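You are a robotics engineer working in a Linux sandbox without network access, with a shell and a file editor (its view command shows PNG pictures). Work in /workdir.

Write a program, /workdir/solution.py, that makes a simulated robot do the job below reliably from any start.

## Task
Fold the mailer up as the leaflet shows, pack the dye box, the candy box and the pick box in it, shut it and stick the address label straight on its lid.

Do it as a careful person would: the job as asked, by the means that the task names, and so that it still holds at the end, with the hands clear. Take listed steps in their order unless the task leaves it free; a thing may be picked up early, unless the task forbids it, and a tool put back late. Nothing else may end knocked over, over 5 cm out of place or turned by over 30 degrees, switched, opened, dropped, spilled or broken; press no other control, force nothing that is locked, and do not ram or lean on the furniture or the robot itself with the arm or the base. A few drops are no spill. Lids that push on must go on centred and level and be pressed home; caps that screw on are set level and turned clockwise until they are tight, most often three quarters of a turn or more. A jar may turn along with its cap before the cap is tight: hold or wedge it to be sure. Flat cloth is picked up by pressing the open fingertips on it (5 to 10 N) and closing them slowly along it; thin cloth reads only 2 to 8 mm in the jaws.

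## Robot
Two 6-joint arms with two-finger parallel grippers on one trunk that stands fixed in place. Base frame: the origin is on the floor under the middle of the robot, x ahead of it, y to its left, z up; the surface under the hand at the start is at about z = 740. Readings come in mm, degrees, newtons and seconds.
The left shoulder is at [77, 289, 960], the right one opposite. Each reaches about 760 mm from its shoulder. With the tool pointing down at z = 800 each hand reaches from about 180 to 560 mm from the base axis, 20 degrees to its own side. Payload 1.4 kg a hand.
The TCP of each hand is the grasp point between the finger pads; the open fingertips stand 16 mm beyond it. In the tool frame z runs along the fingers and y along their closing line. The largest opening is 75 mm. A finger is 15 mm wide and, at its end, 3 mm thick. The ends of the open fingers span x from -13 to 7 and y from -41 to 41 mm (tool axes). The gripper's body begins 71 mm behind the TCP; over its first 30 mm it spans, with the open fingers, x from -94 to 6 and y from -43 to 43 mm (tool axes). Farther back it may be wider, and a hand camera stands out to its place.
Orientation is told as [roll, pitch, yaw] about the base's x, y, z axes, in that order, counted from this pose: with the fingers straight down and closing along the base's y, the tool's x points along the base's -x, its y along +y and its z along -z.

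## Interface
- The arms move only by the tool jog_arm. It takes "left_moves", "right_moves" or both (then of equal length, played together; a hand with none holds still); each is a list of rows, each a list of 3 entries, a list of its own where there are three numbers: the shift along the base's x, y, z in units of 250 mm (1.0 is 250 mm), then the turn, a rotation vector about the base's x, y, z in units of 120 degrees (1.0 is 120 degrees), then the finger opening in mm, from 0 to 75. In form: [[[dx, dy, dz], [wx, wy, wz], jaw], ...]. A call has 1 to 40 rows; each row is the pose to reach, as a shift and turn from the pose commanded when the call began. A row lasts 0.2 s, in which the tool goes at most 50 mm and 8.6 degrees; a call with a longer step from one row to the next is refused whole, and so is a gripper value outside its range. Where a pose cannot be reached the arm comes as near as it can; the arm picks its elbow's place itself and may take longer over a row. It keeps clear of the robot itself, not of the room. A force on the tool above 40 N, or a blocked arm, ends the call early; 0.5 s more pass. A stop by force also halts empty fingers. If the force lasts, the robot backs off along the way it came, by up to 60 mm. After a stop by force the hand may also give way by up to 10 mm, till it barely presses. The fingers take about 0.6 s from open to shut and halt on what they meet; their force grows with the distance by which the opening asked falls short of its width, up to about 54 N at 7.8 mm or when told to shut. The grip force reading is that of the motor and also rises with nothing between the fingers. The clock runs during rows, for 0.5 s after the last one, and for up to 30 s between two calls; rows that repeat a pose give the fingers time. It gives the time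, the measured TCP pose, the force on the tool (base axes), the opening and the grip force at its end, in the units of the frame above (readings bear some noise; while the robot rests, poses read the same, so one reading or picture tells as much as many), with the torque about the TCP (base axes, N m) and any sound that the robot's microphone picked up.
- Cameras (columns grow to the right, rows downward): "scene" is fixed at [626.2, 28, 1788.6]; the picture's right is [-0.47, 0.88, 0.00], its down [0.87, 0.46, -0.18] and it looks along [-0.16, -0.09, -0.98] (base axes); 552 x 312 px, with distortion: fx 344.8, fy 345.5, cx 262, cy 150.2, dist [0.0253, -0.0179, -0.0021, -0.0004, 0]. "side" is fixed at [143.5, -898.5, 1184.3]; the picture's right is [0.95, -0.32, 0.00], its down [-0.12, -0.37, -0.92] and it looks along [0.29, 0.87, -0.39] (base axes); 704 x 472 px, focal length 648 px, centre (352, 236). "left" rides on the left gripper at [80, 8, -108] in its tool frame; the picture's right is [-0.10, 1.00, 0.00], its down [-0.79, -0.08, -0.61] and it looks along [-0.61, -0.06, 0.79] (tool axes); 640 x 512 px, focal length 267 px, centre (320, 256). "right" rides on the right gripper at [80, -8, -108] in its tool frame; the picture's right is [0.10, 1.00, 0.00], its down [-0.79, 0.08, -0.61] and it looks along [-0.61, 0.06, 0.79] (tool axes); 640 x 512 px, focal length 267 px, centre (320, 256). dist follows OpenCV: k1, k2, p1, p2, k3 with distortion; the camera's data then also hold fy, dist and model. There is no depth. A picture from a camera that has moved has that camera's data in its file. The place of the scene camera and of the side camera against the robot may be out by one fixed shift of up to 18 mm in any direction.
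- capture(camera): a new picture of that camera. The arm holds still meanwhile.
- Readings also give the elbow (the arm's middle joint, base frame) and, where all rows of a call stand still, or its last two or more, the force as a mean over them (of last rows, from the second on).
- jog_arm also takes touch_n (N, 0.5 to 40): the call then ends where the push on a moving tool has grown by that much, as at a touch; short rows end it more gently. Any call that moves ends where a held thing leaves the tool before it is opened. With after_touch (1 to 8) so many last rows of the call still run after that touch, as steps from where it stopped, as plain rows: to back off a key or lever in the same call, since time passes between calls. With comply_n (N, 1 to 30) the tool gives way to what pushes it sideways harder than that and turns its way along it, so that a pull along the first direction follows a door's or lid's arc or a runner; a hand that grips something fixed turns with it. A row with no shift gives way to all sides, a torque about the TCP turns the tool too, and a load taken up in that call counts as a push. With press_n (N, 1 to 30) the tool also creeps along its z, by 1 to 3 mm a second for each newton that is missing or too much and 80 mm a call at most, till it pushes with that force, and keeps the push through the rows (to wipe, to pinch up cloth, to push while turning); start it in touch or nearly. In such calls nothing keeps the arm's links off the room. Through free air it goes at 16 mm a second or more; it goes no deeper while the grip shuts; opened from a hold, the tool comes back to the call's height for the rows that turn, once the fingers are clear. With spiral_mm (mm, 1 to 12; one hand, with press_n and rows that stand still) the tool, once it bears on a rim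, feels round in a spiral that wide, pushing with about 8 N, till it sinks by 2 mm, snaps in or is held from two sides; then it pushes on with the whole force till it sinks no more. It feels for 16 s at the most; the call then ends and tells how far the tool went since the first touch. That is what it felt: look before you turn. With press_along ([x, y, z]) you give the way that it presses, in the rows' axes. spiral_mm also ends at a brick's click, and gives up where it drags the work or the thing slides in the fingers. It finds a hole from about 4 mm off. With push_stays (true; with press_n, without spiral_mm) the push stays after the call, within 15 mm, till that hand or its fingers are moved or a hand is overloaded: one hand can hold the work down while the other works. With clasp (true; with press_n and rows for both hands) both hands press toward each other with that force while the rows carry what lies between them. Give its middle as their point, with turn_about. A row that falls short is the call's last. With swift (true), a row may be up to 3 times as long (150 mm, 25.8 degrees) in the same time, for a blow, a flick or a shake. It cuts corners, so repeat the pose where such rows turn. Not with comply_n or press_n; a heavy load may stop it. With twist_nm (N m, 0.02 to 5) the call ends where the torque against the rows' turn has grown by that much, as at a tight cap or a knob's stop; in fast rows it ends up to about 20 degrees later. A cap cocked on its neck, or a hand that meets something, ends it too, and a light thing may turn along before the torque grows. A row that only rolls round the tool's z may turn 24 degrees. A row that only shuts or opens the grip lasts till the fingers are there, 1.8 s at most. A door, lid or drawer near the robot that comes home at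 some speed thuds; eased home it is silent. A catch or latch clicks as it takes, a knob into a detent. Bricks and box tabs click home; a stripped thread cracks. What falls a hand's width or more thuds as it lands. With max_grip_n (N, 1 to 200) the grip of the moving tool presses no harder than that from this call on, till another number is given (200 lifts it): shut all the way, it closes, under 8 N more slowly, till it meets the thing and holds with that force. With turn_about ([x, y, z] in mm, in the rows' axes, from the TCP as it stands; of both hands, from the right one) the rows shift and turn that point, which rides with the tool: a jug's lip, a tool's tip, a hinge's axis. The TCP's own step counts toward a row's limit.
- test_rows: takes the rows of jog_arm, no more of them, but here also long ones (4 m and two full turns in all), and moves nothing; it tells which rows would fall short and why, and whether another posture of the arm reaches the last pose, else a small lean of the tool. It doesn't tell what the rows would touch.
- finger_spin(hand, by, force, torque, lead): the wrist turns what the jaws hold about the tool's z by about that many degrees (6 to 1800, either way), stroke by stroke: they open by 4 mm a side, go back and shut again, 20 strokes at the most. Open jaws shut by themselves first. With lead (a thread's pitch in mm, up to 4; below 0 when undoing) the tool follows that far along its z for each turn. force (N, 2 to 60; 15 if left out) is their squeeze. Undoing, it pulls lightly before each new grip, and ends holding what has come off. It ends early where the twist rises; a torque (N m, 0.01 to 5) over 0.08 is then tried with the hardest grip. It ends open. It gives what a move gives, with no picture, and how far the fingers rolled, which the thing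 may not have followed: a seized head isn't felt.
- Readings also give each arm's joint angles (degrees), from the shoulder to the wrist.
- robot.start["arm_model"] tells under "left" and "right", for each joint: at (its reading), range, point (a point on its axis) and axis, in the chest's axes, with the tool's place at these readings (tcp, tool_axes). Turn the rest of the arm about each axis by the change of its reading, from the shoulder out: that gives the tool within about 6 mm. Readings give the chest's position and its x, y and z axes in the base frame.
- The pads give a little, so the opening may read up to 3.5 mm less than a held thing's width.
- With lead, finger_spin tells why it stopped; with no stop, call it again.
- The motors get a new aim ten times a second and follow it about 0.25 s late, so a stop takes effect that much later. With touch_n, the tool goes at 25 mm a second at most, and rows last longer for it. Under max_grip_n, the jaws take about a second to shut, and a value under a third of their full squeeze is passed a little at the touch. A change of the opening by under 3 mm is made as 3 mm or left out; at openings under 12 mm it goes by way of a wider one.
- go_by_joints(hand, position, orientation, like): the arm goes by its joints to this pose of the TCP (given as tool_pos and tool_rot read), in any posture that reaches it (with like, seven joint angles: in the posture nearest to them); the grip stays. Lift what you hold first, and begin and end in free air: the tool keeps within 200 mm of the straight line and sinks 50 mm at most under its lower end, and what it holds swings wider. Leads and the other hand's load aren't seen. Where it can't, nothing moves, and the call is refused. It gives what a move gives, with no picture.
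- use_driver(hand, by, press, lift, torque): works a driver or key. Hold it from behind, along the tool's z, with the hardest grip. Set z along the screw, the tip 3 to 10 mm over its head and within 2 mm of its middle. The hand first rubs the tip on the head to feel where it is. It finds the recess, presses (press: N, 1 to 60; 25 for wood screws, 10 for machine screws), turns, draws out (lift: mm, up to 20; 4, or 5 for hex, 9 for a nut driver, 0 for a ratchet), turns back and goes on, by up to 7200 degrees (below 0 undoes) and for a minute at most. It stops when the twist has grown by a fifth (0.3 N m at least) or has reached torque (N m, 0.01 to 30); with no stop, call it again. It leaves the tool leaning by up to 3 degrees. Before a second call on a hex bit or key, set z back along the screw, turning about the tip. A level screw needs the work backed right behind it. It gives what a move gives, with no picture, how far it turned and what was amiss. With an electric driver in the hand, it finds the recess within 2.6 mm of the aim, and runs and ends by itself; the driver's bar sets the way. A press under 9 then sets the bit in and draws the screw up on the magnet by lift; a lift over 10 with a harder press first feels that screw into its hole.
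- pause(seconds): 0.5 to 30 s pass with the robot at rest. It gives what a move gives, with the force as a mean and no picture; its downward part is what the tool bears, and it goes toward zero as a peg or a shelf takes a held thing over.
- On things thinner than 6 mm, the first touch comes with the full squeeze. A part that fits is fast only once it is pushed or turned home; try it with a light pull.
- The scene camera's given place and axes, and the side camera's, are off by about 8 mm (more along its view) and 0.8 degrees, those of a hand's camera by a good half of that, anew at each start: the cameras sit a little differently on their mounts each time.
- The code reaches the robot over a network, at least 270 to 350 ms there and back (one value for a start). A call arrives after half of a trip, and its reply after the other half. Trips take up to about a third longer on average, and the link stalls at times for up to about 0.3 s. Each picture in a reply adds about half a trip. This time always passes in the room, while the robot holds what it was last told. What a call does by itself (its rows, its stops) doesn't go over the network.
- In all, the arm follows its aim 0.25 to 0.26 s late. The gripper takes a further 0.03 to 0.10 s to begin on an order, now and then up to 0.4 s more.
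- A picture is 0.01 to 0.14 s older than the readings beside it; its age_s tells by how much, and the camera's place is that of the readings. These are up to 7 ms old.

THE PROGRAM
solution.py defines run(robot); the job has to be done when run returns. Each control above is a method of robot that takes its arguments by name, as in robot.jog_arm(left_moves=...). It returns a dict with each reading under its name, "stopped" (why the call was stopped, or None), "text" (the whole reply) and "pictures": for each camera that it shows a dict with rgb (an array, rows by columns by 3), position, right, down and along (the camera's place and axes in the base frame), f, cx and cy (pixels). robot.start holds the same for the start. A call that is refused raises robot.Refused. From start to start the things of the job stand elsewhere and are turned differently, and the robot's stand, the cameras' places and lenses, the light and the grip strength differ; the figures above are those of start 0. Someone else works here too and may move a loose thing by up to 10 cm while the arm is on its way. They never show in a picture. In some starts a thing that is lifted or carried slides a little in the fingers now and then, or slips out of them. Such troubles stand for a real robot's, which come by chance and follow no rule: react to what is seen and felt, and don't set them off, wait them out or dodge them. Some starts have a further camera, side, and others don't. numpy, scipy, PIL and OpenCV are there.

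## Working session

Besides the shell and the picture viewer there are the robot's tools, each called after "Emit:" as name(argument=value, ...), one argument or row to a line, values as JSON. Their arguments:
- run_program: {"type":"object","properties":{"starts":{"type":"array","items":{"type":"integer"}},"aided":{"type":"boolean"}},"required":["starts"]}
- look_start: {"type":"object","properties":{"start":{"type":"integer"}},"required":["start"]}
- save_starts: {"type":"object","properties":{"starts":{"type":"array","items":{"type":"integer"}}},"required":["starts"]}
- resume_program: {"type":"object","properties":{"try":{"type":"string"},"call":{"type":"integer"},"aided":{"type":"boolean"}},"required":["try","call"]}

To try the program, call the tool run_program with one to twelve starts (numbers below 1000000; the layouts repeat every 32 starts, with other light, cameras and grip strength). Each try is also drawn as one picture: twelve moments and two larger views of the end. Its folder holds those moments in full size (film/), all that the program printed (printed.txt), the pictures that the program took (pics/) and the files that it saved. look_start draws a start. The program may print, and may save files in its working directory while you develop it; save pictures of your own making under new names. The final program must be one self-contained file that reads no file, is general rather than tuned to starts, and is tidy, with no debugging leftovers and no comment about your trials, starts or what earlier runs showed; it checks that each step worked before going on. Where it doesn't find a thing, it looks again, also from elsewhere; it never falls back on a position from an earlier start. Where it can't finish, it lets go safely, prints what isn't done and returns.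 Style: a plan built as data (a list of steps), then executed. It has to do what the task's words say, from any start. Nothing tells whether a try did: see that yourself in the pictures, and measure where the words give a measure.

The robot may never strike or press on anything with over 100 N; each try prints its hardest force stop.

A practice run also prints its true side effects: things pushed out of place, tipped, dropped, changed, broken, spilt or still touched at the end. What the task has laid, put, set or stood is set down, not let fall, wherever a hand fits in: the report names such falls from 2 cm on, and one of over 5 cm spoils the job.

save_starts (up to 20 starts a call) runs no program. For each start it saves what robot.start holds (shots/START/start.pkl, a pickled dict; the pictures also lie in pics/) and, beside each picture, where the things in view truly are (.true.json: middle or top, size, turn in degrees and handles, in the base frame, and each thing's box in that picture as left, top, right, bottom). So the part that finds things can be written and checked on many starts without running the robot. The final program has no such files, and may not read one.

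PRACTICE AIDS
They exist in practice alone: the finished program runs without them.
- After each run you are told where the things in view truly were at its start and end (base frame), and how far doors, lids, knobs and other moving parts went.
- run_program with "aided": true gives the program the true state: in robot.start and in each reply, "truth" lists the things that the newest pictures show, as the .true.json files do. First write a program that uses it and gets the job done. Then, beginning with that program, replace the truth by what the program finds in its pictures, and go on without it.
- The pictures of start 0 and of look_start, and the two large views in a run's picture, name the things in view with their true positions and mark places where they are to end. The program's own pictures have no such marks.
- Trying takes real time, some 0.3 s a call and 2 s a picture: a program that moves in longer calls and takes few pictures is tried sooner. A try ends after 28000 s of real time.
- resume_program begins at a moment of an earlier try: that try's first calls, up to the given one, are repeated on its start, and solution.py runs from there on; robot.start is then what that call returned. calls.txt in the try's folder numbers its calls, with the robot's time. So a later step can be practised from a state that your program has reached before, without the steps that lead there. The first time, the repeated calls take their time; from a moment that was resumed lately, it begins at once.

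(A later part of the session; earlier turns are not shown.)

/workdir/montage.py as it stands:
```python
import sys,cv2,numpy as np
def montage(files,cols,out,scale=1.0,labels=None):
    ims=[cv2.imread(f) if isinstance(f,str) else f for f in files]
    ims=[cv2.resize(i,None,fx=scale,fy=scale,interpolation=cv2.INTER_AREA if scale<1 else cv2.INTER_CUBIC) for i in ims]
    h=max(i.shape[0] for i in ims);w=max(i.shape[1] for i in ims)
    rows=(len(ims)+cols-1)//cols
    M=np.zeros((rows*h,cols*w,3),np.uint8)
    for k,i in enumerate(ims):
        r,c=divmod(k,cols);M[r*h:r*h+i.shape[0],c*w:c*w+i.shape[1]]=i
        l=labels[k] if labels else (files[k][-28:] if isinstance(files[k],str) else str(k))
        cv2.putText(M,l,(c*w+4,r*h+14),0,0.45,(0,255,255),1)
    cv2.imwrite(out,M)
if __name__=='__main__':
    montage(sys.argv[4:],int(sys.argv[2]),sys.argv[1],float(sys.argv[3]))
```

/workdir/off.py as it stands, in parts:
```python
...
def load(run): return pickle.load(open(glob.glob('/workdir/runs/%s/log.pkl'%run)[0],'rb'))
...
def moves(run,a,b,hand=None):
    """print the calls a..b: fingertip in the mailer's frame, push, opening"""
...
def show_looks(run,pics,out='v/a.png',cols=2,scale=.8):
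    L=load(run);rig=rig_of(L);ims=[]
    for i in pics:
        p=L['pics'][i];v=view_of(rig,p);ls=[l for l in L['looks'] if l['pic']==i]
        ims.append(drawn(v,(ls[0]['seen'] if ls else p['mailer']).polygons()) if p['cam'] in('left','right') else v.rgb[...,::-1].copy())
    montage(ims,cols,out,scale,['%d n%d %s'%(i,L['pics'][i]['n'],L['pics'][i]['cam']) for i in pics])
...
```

```bash
cd /workdir; head -12 runs/121_start18/printed.txt; python3 -c "
from off import *
moves('121_start18',412,428,'right')
moves('121_start18',440,495,'left')
show_looks('121_start18',[2,3,7,9,16,17],cols=3,scale=.8)
L=load('121_start18')
for l in L['looks']: print(l['pic'],l['seen'].x,l['seen'].y,l['seen'].yaw,[(t['centre'],t['yaw']) for t in L['pics'][l['pic']]['truth'] if t['name']=='mailer'])
"
```

```text
resumed 114_start18_11_406_829.6.pkl dt 0.4
   look 0 n 411 share 0.72 
11 fold_right_wall n430 t880 M 389,-39,-97 d-3,-4,-0 LBE=98
   look 1 n 432 share 0.55 
   look 2 n 445 share 0.64 
 press_home:1727 l p3 tip [ 97.7  -8.2 101.4] jaw 0.0 F [-2.  4.  0.] M [398.0, -37.0, 741.0] -90.0 RWT=80
 press_home:1728 l p4 tip [100.7 -11.2  82.1] jaw 0.0 F [0. 0. 1.] M [398.0, -37.0, 741.0] -90.0 RWT=80
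 press_home:1731 l p5 tip [ 99.4 -17.3  60.8] jaw 0.0 F [-0.  0.  2.] M [398.0, -37.0, 741.0] -90.0 RWT=80
 press_home:1731 l p6 tip [ 98.  -16.6  58.3] jaw 0.0 F [-1.  1.  5.] M [398.0, -37.0, 741.0] -90.0 RWT=80
 press_home:1731 l p7 tip [ 94.8 -13.5  54.7] jaw 0.0 F [1. 2. 7.] M [398.0, -37.0, 741.0] -90.0 RWT=80
 press_home:1732 l p8 tip [ 98.   -9.8 108.3] jaw 0.0 F [ 1.  0. -2.] M [398.0, -37.0, 741.0] -90.0 RWT=80
   look 9 n 479 share 0.62 LOW 5/nan LWT -2/nan LIW 37/nan
412 842 travel:402  r tip [269.2 -19.3  76.2] jaw 0.0 push [ 1. -4.  8.] F [-1.  2.  0.]  
413 843 roll:1709  r tip [272.  -26.2  25.8] jaw 0.0 push [-1.  2.  1.] F [-2.  1.  2.]  
414 845 roll:1710  r tip [266.3 -22.4   8.8] jaw 0.0 push [-1.  1.  1.] F [-1.  0.  2.]  
415 850 roll:1711  r tip [ 95.7 -28.6 106.7] jaw 0.0 push [-4.  4. -2.] F [ 3. -1. -1.]  
416 853 roll:1712  r tip [184.9 -19.7  42.2] jaw 0.0 push [-7.  3. -6.] F [-0. -1.  2.]  
417 855 roll:1713  r tip [124.1 -14.8  73. ] jaw 59.9 push [-3.  2. -2.] F [ 2. -3. -1.]  
418 857 roll:1714  r tip [109.5 -17.1  70.6] jaw 55.6 push [-6.  3. -2.] F [ 0. -7.  0.]  
419 860 roll:1714  r tip [ 88.8 -17.1  34.2] jaw 37.0 push [ 4. -2. -2.] F [-1. -1.  2.]  
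420 862 roll:1716  r tip [ 91.3 -16.1  27.2] jaw 25.2 push [ 5. -2. -2.] F [-1.  1.  4.]  
421 863 roll:1716  r tip [ 94.7 -14.6  29.2] jaw 16.7 push [ 3. -4.  4.] F [-2. -1. -0.]  
422 866 roll:1717  r tip [ 97.1 -15.9  32.9] jaw 9.1 push [ 2. -3.  2.] F [-3. -1. -1.]  
423 868 roll:1720  r tip [ 97.2 -17.3  28.7] jaw 9.2 push [ 2. -4. -2.] F [-2. -2.  5.]  
424 870 roll:1720  r tip [ 97.5 -18.7  27.1] jaw 9.4 push [  1.  -2. -15.] F [-2. -2. 22.]  
425 872 roll:1720  r tip [ 99.8 -21.   23.1] jaw 9.2 push [  0.  -1. -22.] F [-2. -1. 27.]  
426 873 roll:1720  r tip [100.9 -22.1  20.9] jaw 9.4 push [  0.   0. -27.] F [-5. -1. 33.] click, click 
427 874 roll:1721  r tip [ 98.1 -16.9  26.4] jaw 9.4 push [ -1.   5. -24.] F [-5.  0. 23.]  
428 878 grip:405  r tip [ 97.2 -16.1  28.7] jaw 36.4 push [ -2.   7. -30.] F [0. 1. 0.]  
440 895 nudge:408  l tip [94.9 36.4 88.3] jaw 20.0 push [ 1. -6.  6.] F [ 0.  0. -2.]  
441 898 travel:402  l tip [366.8 -97.7 197. ] jaw 20.0 push [-2. -5.  7.] F [-4. -0. -1.]  
442 900 carry:1276  l tip [ 366.7 -105.3  198.7] jaw 20.0 push [-1. -1.  3.] F [-3. -1. -2.]  
443 901 <lambda>:1789  l tip [ 366.7 -105.3  198.7] jaw 20.0 push [-1. -1.  3.] F [-4. -1. -2.]  
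444 904 travel:402  l tip [ 117.1 -129.   169.4] jaw 0.0 push [-0.  4. -4.] F [-1.  1.  1.]  
446 906 travel:402  l tip [270.1 -14.1  78.6] jaw 0.0 push [-2. -4.  1.] F [-2.  1. -1.]  
447 908 roll:1709  l tip [273.2 -24.1  27.3] jaw 0.0 push [-6.  3. -4.] F [-2. -1.  1.]  
448 909 roll:1710  l tip [267.1 -21.3   9.7] jaw 0.0 push [-3.  1. -2.] F [-1.  0.  2.]  
449 914 roll:1711  l tip [ 95.5 -26.9 106.6] jaw 0.0 push [-2.  2. -1.] F [ 3. -1. -2.]  
450 918 roll:1712  l tip [184.5 -20.   42.3] jaw 0.0 push [-5.  2. -4.] F [-0.  1.  2.]  
451 920 roll:1713  l tip [121.9 -17.5  72.1] jaw 60.1 push [1. 1. 3.] F [ 3. -0. -1.]  
452 922 roll:1714  l tip [103.5 -19.2  73.6] jaw 56.0 push [1. 1. 2.] F [ 1.  0. -2.]  
453 925 roll:1714  l tip [ 94.7 -20.1  31.2] jaw 37.0 push [ 1. -1. -1.] F [-3.  3.  2.]  
454 926 roll:1716  l tip [ 99.7 -19.5  24.8] jaw 25.1 push [ 2. -1. -0.] F [-2.  3.  2.]  
455 928 roll:1716  l tip [102.8 -18.2  28.9] jaw 16.0 push [ 0. -2.  0.] F [-3.  2. -0.]  
456 930 roll:1717  l tip [ 97.4 -17.1  33.2] jaw 2.7 push [ 2. -2.  1.] F [-3.  3.  1.]  
457 932 roll:1720  l tip [ 97.7 -18.7  29.2] jaw 2.9 push [ 1. -2. -6.] F [-1.  4.  8.]  
458 934 roll:1720  l tip [ 97.5 -18.8  26.1] jaw 2.9 push [  2.  -3. -13.] F [-1.  4. 19.]  
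459 936 roll:1720  l tip [ 98.4 -19.9  22.3] jaw 2.9 push [  1.  -2. -19.] F [-3.  4. 26.]  
460 938 roll:1720  l tip [100.2 -22.2  19.8] jaw 2.9 push [  1.  -1. -24.] F [-1.  3. 30.]  
461 939 roll:1721  l tip [ 97.8 -17.3  26.3] jaw 2.9 push [ -0.   4. -18.] F [ 0.  2. 19.]  
462 942 grip:405  l tip [ 97.6 -15.6  28.3] jaw 36.0 push [ -0.   4. -21.] F [0. 1. 1.]  
463 944 nudge:408  l tip [ 92.9 -49.   78.9] jaw 36.0 push [ 0. -1.  3.] F [ 0. -1. -2.]  
464 945 anchor:479  l tip [ 92.8 -49.1  78.9] jaw 36.0 push [-0.  0. -0.] F [-2.  2. -0.]  
465 948 travel:402  l tip [ 97.7  -8.2 101.4] jaw 0.0 push [ 1. -0.  1.] F [-2.  4.  0.]  
467 951 miss:442  l tip [100.7 -11.2  82.1] jaw 0.0 push [ 0.  4. -4.] F [0. 0. 1.]  
469 954 press_home:1731  l tip [ 99.4 -17.3  60.8] jaw 0.0 push [-0.  0. -3.] F [-0.  0.  2.]  
471 956 press_home:1731  l tip [ 98.  -16.6  58.3] jaw 0.0 push [ 0. -3. -6.] F [-1.  1.  5.]  
473 959 press_home:1731  l tip [ 94.8 -13.5  54.7] jaw 0.0 push [  1. -10.  -3.] F [1. 2. 7.]  
475 961 press_home:1732  l tip [ 98.   -9.8 108.3] jaw 0.0 push [ 1. -2.  5.] F [ 1.  0. -2.]  
477 963 <lambda>:1789  l tip [ 99.3  -9.9 109.1] jaw 0.0 push [ 0. -1.  4.] F [ 1. -0. -1.]  
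478 967 travel:402  l tip [ 130.9 -111.8  168.6] jaw 0.0 push [-0.  1.  1.] F [ 2. -2.  1.]  
480 970 travel:402  l tip [270.5 -14.2  79.1] jaw 0.0 push [-3. -3. -1.] F [-2. -0. -0.]  
481 971 roll:1709  l tip [274.5 -24.9  27.4] jaw 0.0 push [-7.  4. -7.] F [-2. -1.  1.]  
482 973 roll:1710  l tip [267.7 -19.8   9.9] jaw 0.0 push [-4.  1. -4.] F [-0.  0.  2.]  
483 978 roll:1711  l tip [ 96.1 -28.2 105. ] jaw 0.0 push [-1.  2.  0.] F [2. 1. 1.]  
484 981 roll:1712  l tip [184.7 -20.7  41.4] jaw 0.0 push [-3.  1. -3.] F [0. 1. 2.]  
485 984 roll:1713  l tip [122.  -19.5  73.2] jaw 59.9 push [-3.  4. -2.] F [ 2.  1. -0.]  
486 985 roll:1714  l tip [104.7 -19.1  74.5] jaw 55.9 push [-3.  2. -3.] F [ 0.  2. -2.]  
487 988 roll:1714  l tip [ 88.3 -15.9  34.5] jaw 37.2 push [ 4. -2. -1.] F [-2.  1.  2.]  
488 990 roll:1716  l tip [ 93.8 -14.1  29.7] jaw 23.7 push [0. 0. 0.] F [-0. -2.  4.]  stopped in row 3 (left hand): the held t
489 991 roll:1716  l tip [ 97.4 -12.8  30.6] jaw 16.0 push [0. 0. 0.] F [-2.  1.  1.]  stopped in row 3 (left hand): the held t
490 992 roll:1716  l tip [ 97.6 -13.6  30.7] jaw 16.0 push [ 2. -4.  1.] F [-1.  2. -1.]  
491 995 roll:1717  l tip [ 99.  -16.5  32.9] jaw 8.8 push [ 1. -2.  1.] F [ 2. -0.  1.]  
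492 997 roll:1720  l tip [ 98.6 -18.1  28.4] jaw 9.0 push [ 1. -3. -4.] F [-3.  5.  7.]  
493 999 roll:1720  l tip [ 98.6 -19.   27. ] jaw 9.0 push [  1.  -2. -16.] F [-1.  4. 20.]  
494 1001 roll:1720  l tip [100.4 -22.1  22. ] jaw 9.0 push [  0.  -1. -21.] F [-0.  4. 26.]  
495 1003 roll:1720  l tip [101.3 -22.8  20.4] jaw 9.1 push [ -0.   0. -27.] F [-5.  6. 33.]  
0 389.29338388073865 -39.30599741148155 -97.02848811968938 [([392.0, -35.0, 742.0], -97.0)]
1 394.0705652925224 -37.375705115621535 -96.47488068979338 [([397.0, -34.0, 742.0], -96.0)]
2 397.0739124725751 -39.694653763406876 -90.64034284380956 [([398.0, -37.0, 741.0], -90.0)]
9 396.74177554623947 -41.3899238756454 -90.25784721516027 [([399.0, -36.0, 741.0], -90.0)]
16 396.39072272274194 -41.256097637481616 -89.81356116098513 [([400.0, -37.0, 741.0], -90.0)]
```

View /workdir/v/a.png

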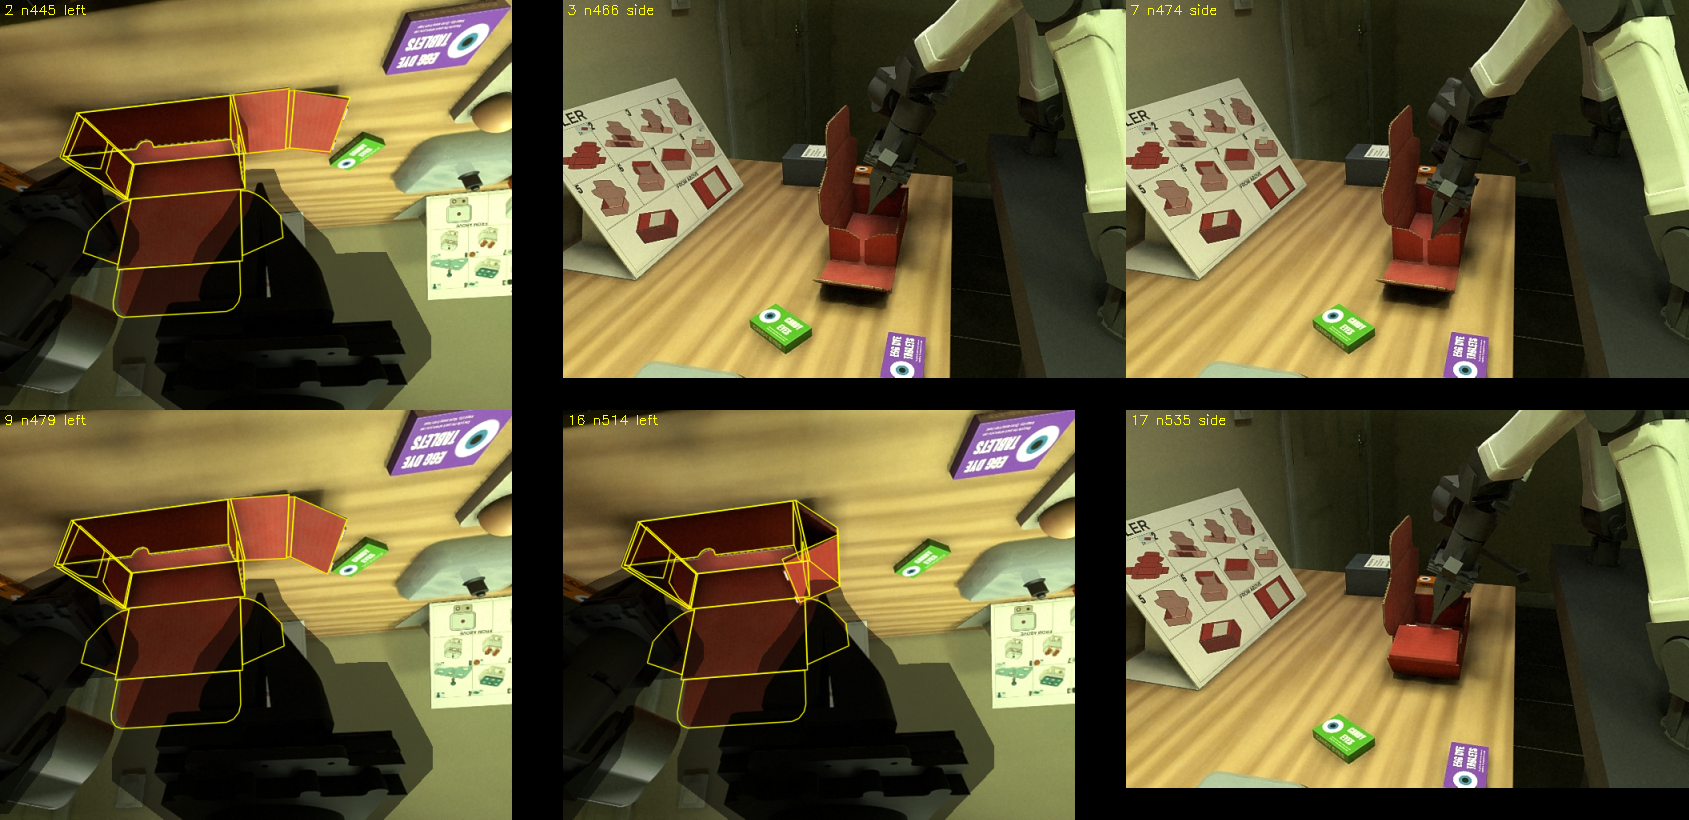

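```bash
cd /workdir; wc -l src/*.py; cat src/h_fold.py src/i_fold.py
```

```text
   117 src/a_geometry.py
   364 src/b_arm.py
   126 src/c_mailer.py
   261 src/d_view.py
   111 src/d_view2.py
   109 src/e_rig.py
    97 src/f_survey.py
   100 src/g_place.py
   146 src/h_fold.py
   361 src/i_fold.py
   263 src/j_pack.py
   133 src/k_shut.py
    81 src/l_label.py
    63 src/z_plan.py
  2332 total


# ---------------------------------------------------------------- folding: poses

@dataclass
class Leaf:
    """A panel that lies flat, as a hand takes it."""
    crease: str
    hinge: tuple
    out: tuple          # from the hinge to the free edge
    length: float
    turn: np.ndarray    # the hand's, with a finger on each side of the panel
    gap: float          # how far behind the hinge the one finger stands
    squeeze: float
    press: float
    shove: float = 3.6  # the arm's push toward the hinge

    def folded(self, angle):
        return rotation(np.cross((*self.out, 0), (0, 0, 1)) * angle)

    def astride(self, angle, jaw, behind, height=2.8, press=0, grip=None, shoving=True):
        """One finger on the card behind the hinge, and the hand turned up about it by an angle."""
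        out = vec(*self.out, 0)
        push = -out * self.shove * shoving * press / self.press - (0, 0, press)
        finger = -int(np.sign(out @ self.turn[:, 0]))
        return Spot(vec(*self.hinge, height) - out * behind, self.folded(angle) @ self.turn, jaw, push, finger, grip).raised()

    def pinched(self, angle, radius, jaw=0):
        """The fingers on both faces of the panel as it stands at an angle."""
        tip = vec(*self.hinge, HALF) + self.folded(angle) @ (*self.out, 0) * radius
        return Spot(tip, self.folded(angle - 90) @ self.turn, jaw)

    def strokes(self):
        return [self.astride(angle, 75, self.gap) for angle in (0, 44)]


def back_ear(hand, sign=1, flip=0, lean=25):
    name = hand.name if sign > 0 else hand.other.name
    return Leaf(f"{name} back ear", (100 * sign, 92), (sign, 0), 53.5, rx(lean) @ rz(flip), 9, 5.5, 18)


def inner_wall(hand):
    return Leaf(f"{hand.name} inner wall", (180.1, 0), (1, 0), 67.2, rx(10), 4.5, 7, 18)


def front_wall(u=50, lean=10):
    return Leaf("front wall", (u, -59), (0, -1), 69.5, ry(lean) @ rz(90), 2, 11, 14, 9)


BACK_WALL_UP, TIPPED_UP = 83, 64
ON_BASE = Spot((70, 0, 2), ry(12), 20).pressing(12)
ON_SIDE = Spot((150, 10, 2), ry(10), 20).pressing(10)
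ON_FLAT_FRONT = Spot((30, -76, 2), rx(15) @ ry(22) @ rz(90)).raised().pressing(18)
ON_WALL = Spot((100, -18, 48), rx(29))
ON_FRONT = Spot((68, -59.5, 45), ry(30) @ rz(90))


def ear_push(angle, radius=40, force=0):
    """Shut fingers against the outer face of a back ear."""
    normal = polar(angle + 90)
    u, z = vec(100, HALF + 2) + radius * polar(angle) - 3 * normal
    return Spot((u, 92, z), rx(20) @ ry(np.interp(angle, (60, 150), (25, 8))), push=(force * normal[0], 0, force * normal[1]))


def front_ear_hold(angle, jaw=0, yaw=None):
    """The fingers from above on a front ear, once the front wall stands."""
    turn = rx(4) @ rz((angle if yaw is None else yaw) - 90)
    return Spot(vec(100, -59, HALF) + rx(4) @ (*(34 * polar(angle)), 42), turn, jaw)


def back_ear_hold(wall, lean, ear=90, jaw=0):
    """The fingers on a standing back ear, with the back wall at an angle."""
    tip = vec(0, 59, HALF) + rx(wall) @ (100 + 37 * polar(ear)[0], 26, 37 * polar(ear)[1])
    return Spot(tip, rx(wall) @ ry(90 - ear) @ rx(lean), jaw).backed(-8)


def tipped_up(angle, ear=90, jaw=0):
    """The same hold, with the blank tipped up about the front wall's hinge."""
    hold, hinge = back_ear_hold(-angle / 6, 4, ear, jaw), vec(0, -59, HALF)
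    return replace(hold, tip=hinge + rx(angle) @ (hold.tip - hinge), turn=rx(angle) @ hold.turn)


def at_side(u, z, lean, jaw, back, finger=-1, push=(0, 0, 0)):
    return Spot((u, -20, z), rx(back) @ ry(lean), jaw, push, finger)


def on_roll(outer, inner, radius, lean, jaw, force=0, back=27):
    """The inner finger against the inner wall, with the outer wall at one angle and the inner one folded on by another."""
    normal = polar(outer + inner - 90)
    top = vec(103.3, HALF) + 70 * polar(outer) + 6.8 * polar(outer + max(inner / 4, min(90, inner - 42)))
    u, z = top + radius * polar(outer + inner) + HALF * normal
    return at_side(u, z, lean, jaw, back, push=(-force * normal[0], 0, -force * normal[1]))


ROLL_START = [at_side(265, 80, 30, 0, 10), at_side(270, 28, 42, 0, 10), at_side(265, 10, 42, 0, 10)]
ROLL_UP = [at_side(236, 10, 42, 0, 10), on_roll(12, 20, 45, 42, 0, back=10), on_roll(30, 30, 40, 42, 0, 3, 14),
           on_roll(60, 36, 34, 42, 0, 4, 18), on_roll(80, 42, 34, 42, 0, 5, 22)]
ROLL_BACK = [on_roll(55, 34, 34, 42, 0, 0, 18), on_roll(26, 26, 30, 42, 0, 0, 14), on_roll(24, 24, 13, 42, 0, 0, 14)]
ROLL_TOP = [on_roll(55, 26, 13, 42, 30, 3, 22), on_roll(86, 26, 13, 42, 60, 5)]
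ROLL_IN = [at_side(88, 89, 40, 56, 27, push=(-6, 0, -2)), at_side(72, 83, 36, 50, 27, push=(-3, 0, -3)),
           on_roll(90, 95, 32, 30, 48, 5), on_roll(90, 120, 38, 16, 45, 5), on_roll(90, 145, 46, 4, 37, 4)]
ROLL_HOME = [at_side(82, 24, -3, 25, 27, push=(3, 0, 0)), at_side(89, 28, -3, 16, 24, push=(2, 0, 0))]
ON_ROLLED = at_side(100, 32, -4, 0, 22, 0)
ON_WALL_TOP = Spot((100, -8, 72), rx(20) @ rz(90))


def raising_grips(job, count):
    """The hands take turns at the back ears to raise the back wall: each grip's hand, first and last angle, and lean."""
    angles = np.linspace(0, BACK_WALL_UP, count + 1)
    return [(job.rig.hands[(count - 1 - i) % 2], first, last, 37 - last) for i, (first, last) in enumerate(zip(angles, angles[1:]))]


def done_by(hand, spots, hold=None):
    return [(hand, spot) for spot in spots] + ([(hand.other, hold)] if hold else [])


def side_work(job):
    hand = job.rig.right
    spots = back_ear(hand, lean=30).strokes() + inner_wall(hand).strokes() + [ear_push(35, 62), ear_push(158), ON_BASE]
    return done_by(hand, spots) + done_by(hand.other, spots)


def tipping_work(hand):
    return done_by(hand, [tipped_up(0), tipped_up(TIPPED_UP)], ON_FLAT_FRONT)


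def front_stroke_work(hand):
    return done_by(hand, [front_wall().astride(angle, 75, 6) for angle in (0, 40)], ON_SIDE)


def front_wall_work(hand):
    return done_by(hand, [front_wall(20, 35).pinched(angle, 34) for angle in (66, 100, 148)])


def raising_work(job, count):
    return [(hand, back_ear_hold(wall, lean)) for hand, *walls, lean in raising_grips(job, count) for wall in walls]


def ear_work(job):
    spots = [front_ear_hold(angle) for angle in (14, 90, 158)] + [ON_SIDE]
    return done_by(job.rig.left, spots) + done_by(job.rig.right, spots) + raising_work(job, 4)


def roll_work(hand):
    hold = ON_WALL if hand.side > 0 else back_ear_hold(BACK_WALL_UP, 37 - BACK_WALL_UP)
    return done_by(hand, ROLL_START + ROLL_UP + ROLL_BACK[-1:] + ROLL_TOP + ROLL_IN[::2] + ROLL_HOME + [ON_ROLLED], hold)


# ---------------------------------------------------------------- folding: skills

def stroke(hand, leaf, angle, top, tilt):
    """Creases a panel upward: one finger holds the card down behind the hinge, the other turns the free edge up."""
    flat, span = angle < 6, leaf.length * polar(angle)[0]
    behind = leaf.gap if flat else min(9, 75 - span)
    wide, tilt, grip = min(75, span + behind + 7), tilt if flat else 1.5, leaf.length - 15 if flat else 0
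    astride = leaf.astride(-tilt, wide, behind if flat else wide - span - 7, 9)
    hand.travel(astride.shifted(z=70))
    hand.go(astride.shifted(z=12))
    miss = np.clip(hand.miss(astride)[:2], -4, 4)

    def landed(jaw, height, grip=None, shoving=False):
        spot = leaf.astride(-tilt, jaw, behind, height, leaf.press, grip, shoving).shifted(*miss)
        return spot.centred() if flat else spot

    if not flat:
        hand.go(landed(wide, 9).pressing(0), speed=30, rest=1)
    height = 1.8 + hand.settle(landed(wide, 1.8))
    hand.go(landed(span + behind, height, grip, not flat), rest=8, max_grip_n=leaf.squeeze * (1.6 if angle > 22 else 1))
    caught = angle > 22 or hand.opening > span - 8
    if caught:
        hand.go(*[leaf.astride(turned, hand.opening, behind, height, leaf.press, grip, turned > 0 or not flat)
                  for turned in np.r_[np.linspace(-tilt, 5, 8), 12:top:7, top]], spin=25, rest=1)
    if not caught or flat or not 1 < hand.opening < 0.6 * leaf.length:
        turned, jaw = top if caught else -tilt, hand.opening
        eased = leaf.astride(turned, jaw, behind, height + 1, 0, grip)
        hand.go(eased, eased, leaf.astride(turned, min(75, jaw + 12), behind, height + 2), rest=2, max_grip_n=leaf.squeeze)
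        hand.go(leaf.astride(0.6 * turned, 75, behind, 35), leaf.astride(0, 75, behind, 90), max_grip_n=200)
        return
    hand.go(leaf.astride(0, 3, HALF, height + 1, 8, 0), rest=4, max_grip_n=200)
    hand.go(*[leaf.astride(turned, 3, HALF, height + 1 + turned / 30, 0.6 * leaf.press, 0) for turned in np.linspace(0, 25, 9)],
            spin=20, rest=3)
    hand.go(*[leaf.astride(turned, 3, HALF, height + 2, 2, 0) for turned in np.linspace(25, -10, 5)])
    hand.go(leaf.astride(-10, 24, 10, height + 5), rest=3)
    hand.go(leaf.astride(-5, 24, -5, height + 90))


def look_at_leaf(job, hand, leaf):
    """Measures a panel's crease from above and in front, however the mailer is turned."""
    target = job.mailer.to_base(hand.mirror @ vec(*leaf.hinge, 0))
    spot = OVER_FRONT.shifted(-50, 64) if leaf.crease == "front wall" else ABOVE.shifted(-100, -92)
    job.look(hand, spot, {leaf.crease: (-2, 100)}, Frame(*target[:2]))
    return job.angle(leaf.crease)


def raise_leaf(job, hand, leaf, goal, top=44):
    """Strokes a panel up till it stays at an angle."""
    for tilt in (2.2, 3.4, 1.2, 4.6, 2.8, 0.4, 5.4, 1.8, 4.0, 2.4):
        if look_at_leaf(job, hand, leaf) >= goal:
            return
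        try:
            stroke(hand, leaf, job.angle(leaf.crease), top, tilt)
        except Trouble as trouble:
            print(f"While stroking the {leaf.crease}: {trouble}")
            hand.grip(75, max_grip_n=200)
            hand.go(leaf.astride(0, 75, 0, 10), leaf.astride(0, 75, 0, 90), speed=80)
    raise Trouble(f"the {leaf.crease} does not come up")


def take_leaf(job, hand, leaf, radius, angle):
    """Pinches a panel that stands up, with the fingers at an angle near its own."""
    around = leaf.pinched(angle, radius, 40 if angle > 55 else 30)
    hand.travel(around.backed(55), rest=1)
    hand.go(around, speed=80, rest=1)
    try:
        hand.pinch(leaf.pinched(angle, radius))
    except Trouble:
        hand.leave(30)
        raise


def best_handle(job, way):
    """The hand and the back ear by which the blank gets farthest along a way, and how far that is."""
    def progress(choice):
        hand, leaf = choice
        angle = job.angle(leaf.crease)
        hold = leaf.pinched(max(angle, 50), 30)
        start = hand.leeway([hold, hold.backed(55)] + (leaf.strokes() if angle < 42 else []))
        leeways = np.array([start] + [hand.leeway([hold], place) for place in way])
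        count = int(np.argmax(np.append(leeways, -1) < 4)) - 1
        return count * (1 if angle < 42 else 2) + min(leeways[:count + 1].min(initial=60), 15) / 20, count

    choices = [(hand, back_ear(hand, sign, flip, lean)) for hand in job.rig.hands
               for sign in (1, -1) for lean in (25, -25, 12, -12, 0, 32, -32) for flip in (0, 180)]
    best = max(choices, key=progress)
    return *best, progress(best)[1]


def bring_blank(job, spots, slack=6):
    """Slides the blank, by a back ear, to a place for the work at these spots."""
    demand = mailer_demand(job, spots)
    goal = best_station(job, demand, job.mailer)
    for _ in range(8):
        if demand.cost(job.mailer) < demand.cost(goal) + slack:
            return
        way = route(job, goal)
        hand, leaf, count = best_handle(job, way)
        if count < 1:
            raise Trouble("no ear of the blank is within reach")
        rest(hand.other)
        if look_at_leaf(job, hand, leaf) < 42:
            raise_leaf(job, hand, leaf, 45)
            continue
        angle = job.angle(leaf.crease) + 3
        take_leaf(job, hand, leaf, 30, angle)
        carry(job, hand, leaf.pinched(angle, 30), way[:count])
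        hand.leave(22, 60)
        look_at_leaf(job, hand, leaf)
        slack = max(slack, 25)
    raise Trouble("the blank does not come to its place")


@contextmanager
def held_down(hand, spot):
    """The hand presses the card on the table meanwhile."""
    hand.travel(spot.pressing(0).shifted(z=90))
    hand.go(spot.pressing(0).shifted(z=14), rest=1)
    hand.settle(spot)
    yield
    hand.go(spot.pressing(0).shifted(z=90))
    rest(hand)


def lay_out(job):
    """Clears the boxes out of the way and brings the blank to where both hands can work on it."""
    work = side_work(job) + tipping_work(job.rig.right) + front_stroke_work(job.rig.right)
    park_boxes(job, work_area(job, work))
    bring_blank(job, work)


def fold_back_ear(job, hand):
    leaf = back_ear(hand)
    if hand.leeway(leaf.strokes()) < 8:
        leaf = back_ear(hand, lean=31)
    rest(hand.other)
    raise_leaf(job, hand, leaf, 44)
    if job.angle(leaf.crease) > 82:
        return
    with held_down(hand.other, ON_BASE):
        for _ in range(3):
            if look_at_leaf(job, hand, leaf) > 82:
                break
            hand.go(ear_push(35, 62).shifted(z=70), ear_push(35, 62))
            hand.go(*[ear_push(angle, force=max(0, angle - 70) / 13) for angle in np.linspace(50, 158, 9)], speed=50, rest=8)
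            hand.go(*[ear_push(angle) for angle in (130, 100, 75)], ear_push(65, 70), ear_push(70, 120), speed=90)
    if look_at_leaf(job, hand, leaf) < 78:
        raise Trouble(f"the {leaf.crease} does not stay up")


def crease_inner_wall(job, hand):
    """Lifts the inner wall's edge a little, so that a finger gets under it later."""
    rest(hand.other)
    raise_leaf(job, hand, inner_wall(hand), 14)


def take_back_ear(hand, hold):
    """Pinches a standing back ear at a spot."""
    around = hold.opened(30)
    hand.travel(around.backed(80))
    hand.go(around.backed(40))
    hand.go(around, speed=80, rest=1)
    hand.pinch(hold)


def crease_front_wall(job):
    """One hand presses the front wall on the table while the other tips the rest of the blank up by a back ear."""
    hand = min(job.rig.hands, key=lambda each: mailer_demand(job, tipping_work(each)).cost(job.mailer))
    crease = f"{hand.name} back ear"
    rest(hand.other)
    job.look(hand, ABOVE.shifted(20), {crease: (65, 105)})
    ear = job.angle(crease)
    take_back_ear(hand, tipped_up(0, ear))
    with held_down(hand.other, ON_FLAT_FRONT):
        hand.go(*[tipped_up(angle, ear) for angle in np.linspace(0, TIPPED_UP, 14)], speed=60, spin=25, rest=12)
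        hand.go(*[tipped_up(angle, ear) for angle in np.linspace(TIPPED_UP, 30, 7)], speed=80)
    hand.go(*[tipped_up(angle, ear) for angle in np.linspace(30, 0, 7)], speed=80, rest=1)
    hand.leave()
    if look_at_leaf(job, hand, front_wall()) < 10:
        raise Trouble("the front wall stays flat")


def fold_front_wall(job):
    """Strokes the front wall up, then bends it well beyond upright so that it stays standing."""
    def cost(hand):
        demand = mailer_demand(job, front_wall_work(hand))
        return demand.cost(best_station(job, demand, job.mailer)) + mailer_demand(job, front_stroke_work(hand)).cost(job.mailer)

    hand = min(job.rig.hands[::-1], key=cost)
    rest(hand.other)
    if job.angle("front wall") < 48:
        if min(each.leeway([spot]) for each, spot in front_stroke_work(hand)) < 0:
            bring_blank(job, front_stroke_work(hand))
            rest(hand.other)
        look_at_leaf(job, hand, front_wall())
        rest(hand)
        with held_down(hand.other, ON_SIDE):
            raise_leaf(job, hand, front_wall(), 48, top=40)
    leaf = front_wall(20, 35)
    for _ in range(3):
        angle = look_at_leaf(job, hand, leaf)
        if angle > 80:
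            return
        angle = max(angle, min(angle + 9, 80))
        take_leaf(job, hand, leaf, 34, angle)
        carry(job, hand, leaf.pinched(angle, 34), way_to_station(job, front_wall_work(hand)))
        hand.swing([leaf.pinched(turned, 34) for turned in np.linspace(angle, 148, 9)], 14, rest=6, push_stays=True)
        job.rig.call("pause", seconds=30)
        hand.swing([leaf.pinched(turned, 34) for turned in np.linspace(148, 85, 6)], 8)
        job.mailer.angles[leaf.crease] = 85
        hand.nudge((0, 0, 12), speed=50, rest=1)
        hand.anchor()
        carry(job, hand, leaf.pinched(85, 34), way_to_station(job, ear_work(job)))
        hand.leave()
    raise Trouble("the front wall does not stay up")


def fold_front_ear(job, hand):
    crease = f"{hand.name} front ear"
    spans = {"front wall": (70, 100), crease: (-35, 110)}
    rest(hand)
    with held_down(hand.other, ON_SIDE):
        for _ in range(4):
            job.look(hand, OVER_FRONT, spans)
            angle = job.angle(crease)
            if angle > 80:
                return
            start = max(angle, 14)
            around = front_ear_hold(angle, 56, start)
            hand.go(around.shifted(z=80), around, rest=1)
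            hand.go(front_ear_hold(start, 10), speed=20)
            hand.pinch(front_ear_hold(start))
            hand.go(*[front_ear_hold(turned) for turned in np.linspace(start, 158, 12)], rest=10)
            hand.go(*[front_ear_hold(turned) for turned in np.linspace(158, 87, 6)])
            hand.grip(24)
            hand.go(front_ear_hold(87, 24).shifted(z=80))
            job.mailer.angles[crease] = 87
    raise Trouble(f"the {crease} does not stay folded")


def raise_back_wall(job):
    """Swings the back wall up by its ears. The left hand keeps it up."""
    count = 2 if min(hand.leeway([spot]) for hand, spot in raising_work(job, 2)) > 3 else 4
    rest(job.rig.left)
    rest(job.rig.right)
    for hand, first, last, lean in raising_grips(job, count):
        crease = f"{hand.name} back ear"
        job.look(hand, ABOVE.shifted(20, -first, first / 2), {"back wall": (first - 15, first + 10), crease: (65, 105)})
        first, ear = job.angle("back wall"), job.angle(crease)
        take_back_ear(hand, back_ear_hold(first, lean, ear))
        if hand.other.opening < 10 and first > 10:
            hand.other.leave(distance=70)
            rest(hand.other)
        walls = np.linspace(first, last, 8)
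        hand.swing([back_ear_hold(wall, lean, np.interp(wall - first, (0, 20), (ear, 90))) for wall in walls],
                   8 if last < 50 else 14, rest=5, push_stays=True)
        job.mailer.angles.update({"back wall": last, crease: 90})
    job.look(job.rig.right, BEFORE, {"back wall": (60, 100)})
    if job.angle("back wall") < 78:
        raise Trouble("the back wall does not come up")


def slide_by_ear(job):
    """The left hand, which holds the back wall up, slides the mailer to where the right wall can be rolled."""
    hand, way = job.rig.left, way_to_station(job, roll_work(job.rig.right))
    if way:
        rest(hand.other)
        hold = hand.spot()
        hand.swing([hold] * (1 + len(way)), 6, [job.mailer] + way, rest=2, push_stays=True)
        job.mailer.put(way[-1])


def roll(hand):
    """Rolls a side wall over the two ears, breaking the crease on its top first. Tells how many of its tabs clicked."""
    hand.travel(ROLL_START[0])
    hand.go(ROLL_START[1])
    hand.go(ROLL_START[2], speed=60, rest=2)
    hand.go(*ROLL_UP, speed=60, rest=1)
    hand.go(*ROLL_BACK, speed=80, rest=1)
    hand.go(*ROLL_TOP, speed=60, rest=1)
    heard = hand.go(ROLL_IN[0], speed=30, rest=1) + hand.go(*ROLL_IN[1:], speed=30, rest=1)
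    for spot in ROLL_HOME:
        heard += hand.go(spot, speed=20, rest=1)
    heard += hand.go(ON_ROLLED, speed=20, rest=6, max_grip_n=20)
    for depth, force in ((2, 10), (4, 20), (8, 24), (10, 28)):
        if "click" not in heard:
            heard += hand.go(ON_ROLLED.shifted(z=-depth).pressing(force), speed=20, rest=3)
    hand.go(hand.spot().shifted(z=-3), speed=60)
    return heard.count("click")


def press_home(hand):
    """Presses on the top of a rolled wall. Tells how many of its tabs clicked."""
    hand.travel(ON_WALL_TOP.shifted(z=30))
    miss, heard = hand.miss(ON_WALL_TOP.shifted(z=9)), ""
    for force in (12, 20, 27):
        if heard.count("click") < 2:
            heard += hand.go(ON_WALL_TOP.shifted(*miss).pressing(force), speed=20, rest=3)
    hand.go(ON_WALL_TOP.shifted(z=40), speed=80)
    return heard.count("click")


def roll_wall(job, hand, hold):
    """Rolls a side wall, again if need be, while the other hand keeps its hold on the mailer."""
    outer, top, inner = (f"{hand.name} {part}" for part in ("outer wall", "wall top", "inner wall"))
    spans = {}
    for _ in range(3):
        hold()
        job.look(hand, BEFORE.shifted(70), spans)
        try:
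            clicks = roll(hand)
        except Trouble as trouble:
            print(f"While rolling the {hand.name} wall: {trouble}")
            clicks = 0
        hand.leave(36, 70)
        job.mailer.angles.update({outer: 90, top: 80.5, inner: 99, "front wall": 90, "back wall": 90,
                                  f"{hand.name} back ear": 90, f"{hand.name} front ear": 90})
        if clicks > 1 or clicks + press_home(hand):
            return
        job.mailer.angles.update({outer: 60, top: 20, inner: 40})
        spans = {outer: (0, 95), top: (0, 90), inner: (0, 100)}
    raise Trouble(f"the {hand.name} wall does not click home")


def take_wall(hand, spot, back):
    """Takes hold of a standing wall from above."""
    hand.travel(spot.opened(34).backed(back))
    hand.go(spot.opened(34).backed(42), rest=1)
    hand.go(spot.opened(34), speed=80, rest=1)
    hand.pinch(spot)
    hand.go(spot.pressing(8), rest=1)


def release_wall(hand):
    hand.grip(30)
    hand.nudge(-60 * hand.aim[1][:, 2], speed=100)
    rest(hand)


def fold_right_wall(job):
    left, right = job.rig.hands
    slide_by_ear(job)
    roll_wall(job, right, lambda: left.grip(0, rest=6, press_n=12, press_along=DOWN, push_stays=True))


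def fold_left_wall(job):
    left, right = job.rig.hands
    job.look(right, BEFORE)
    take_wall(right, ON_WALL, 85)
    if left.opening < 10:
        left.grip(20)
        left.anchor()
        left.nudge((0, 0, 70), speed=60)
    rest(left)
    carry(job, right, ON_WALL, way_to_station(job, roll_work(left)))
    roll_wall(job, left, lambda: right.go(ON_WALL.pressing(8), rest=1))
    rest(left)
    carry(job, right, ON_WALL, way_to_station(job, closing_work(job)))
    release_wall(right)
```

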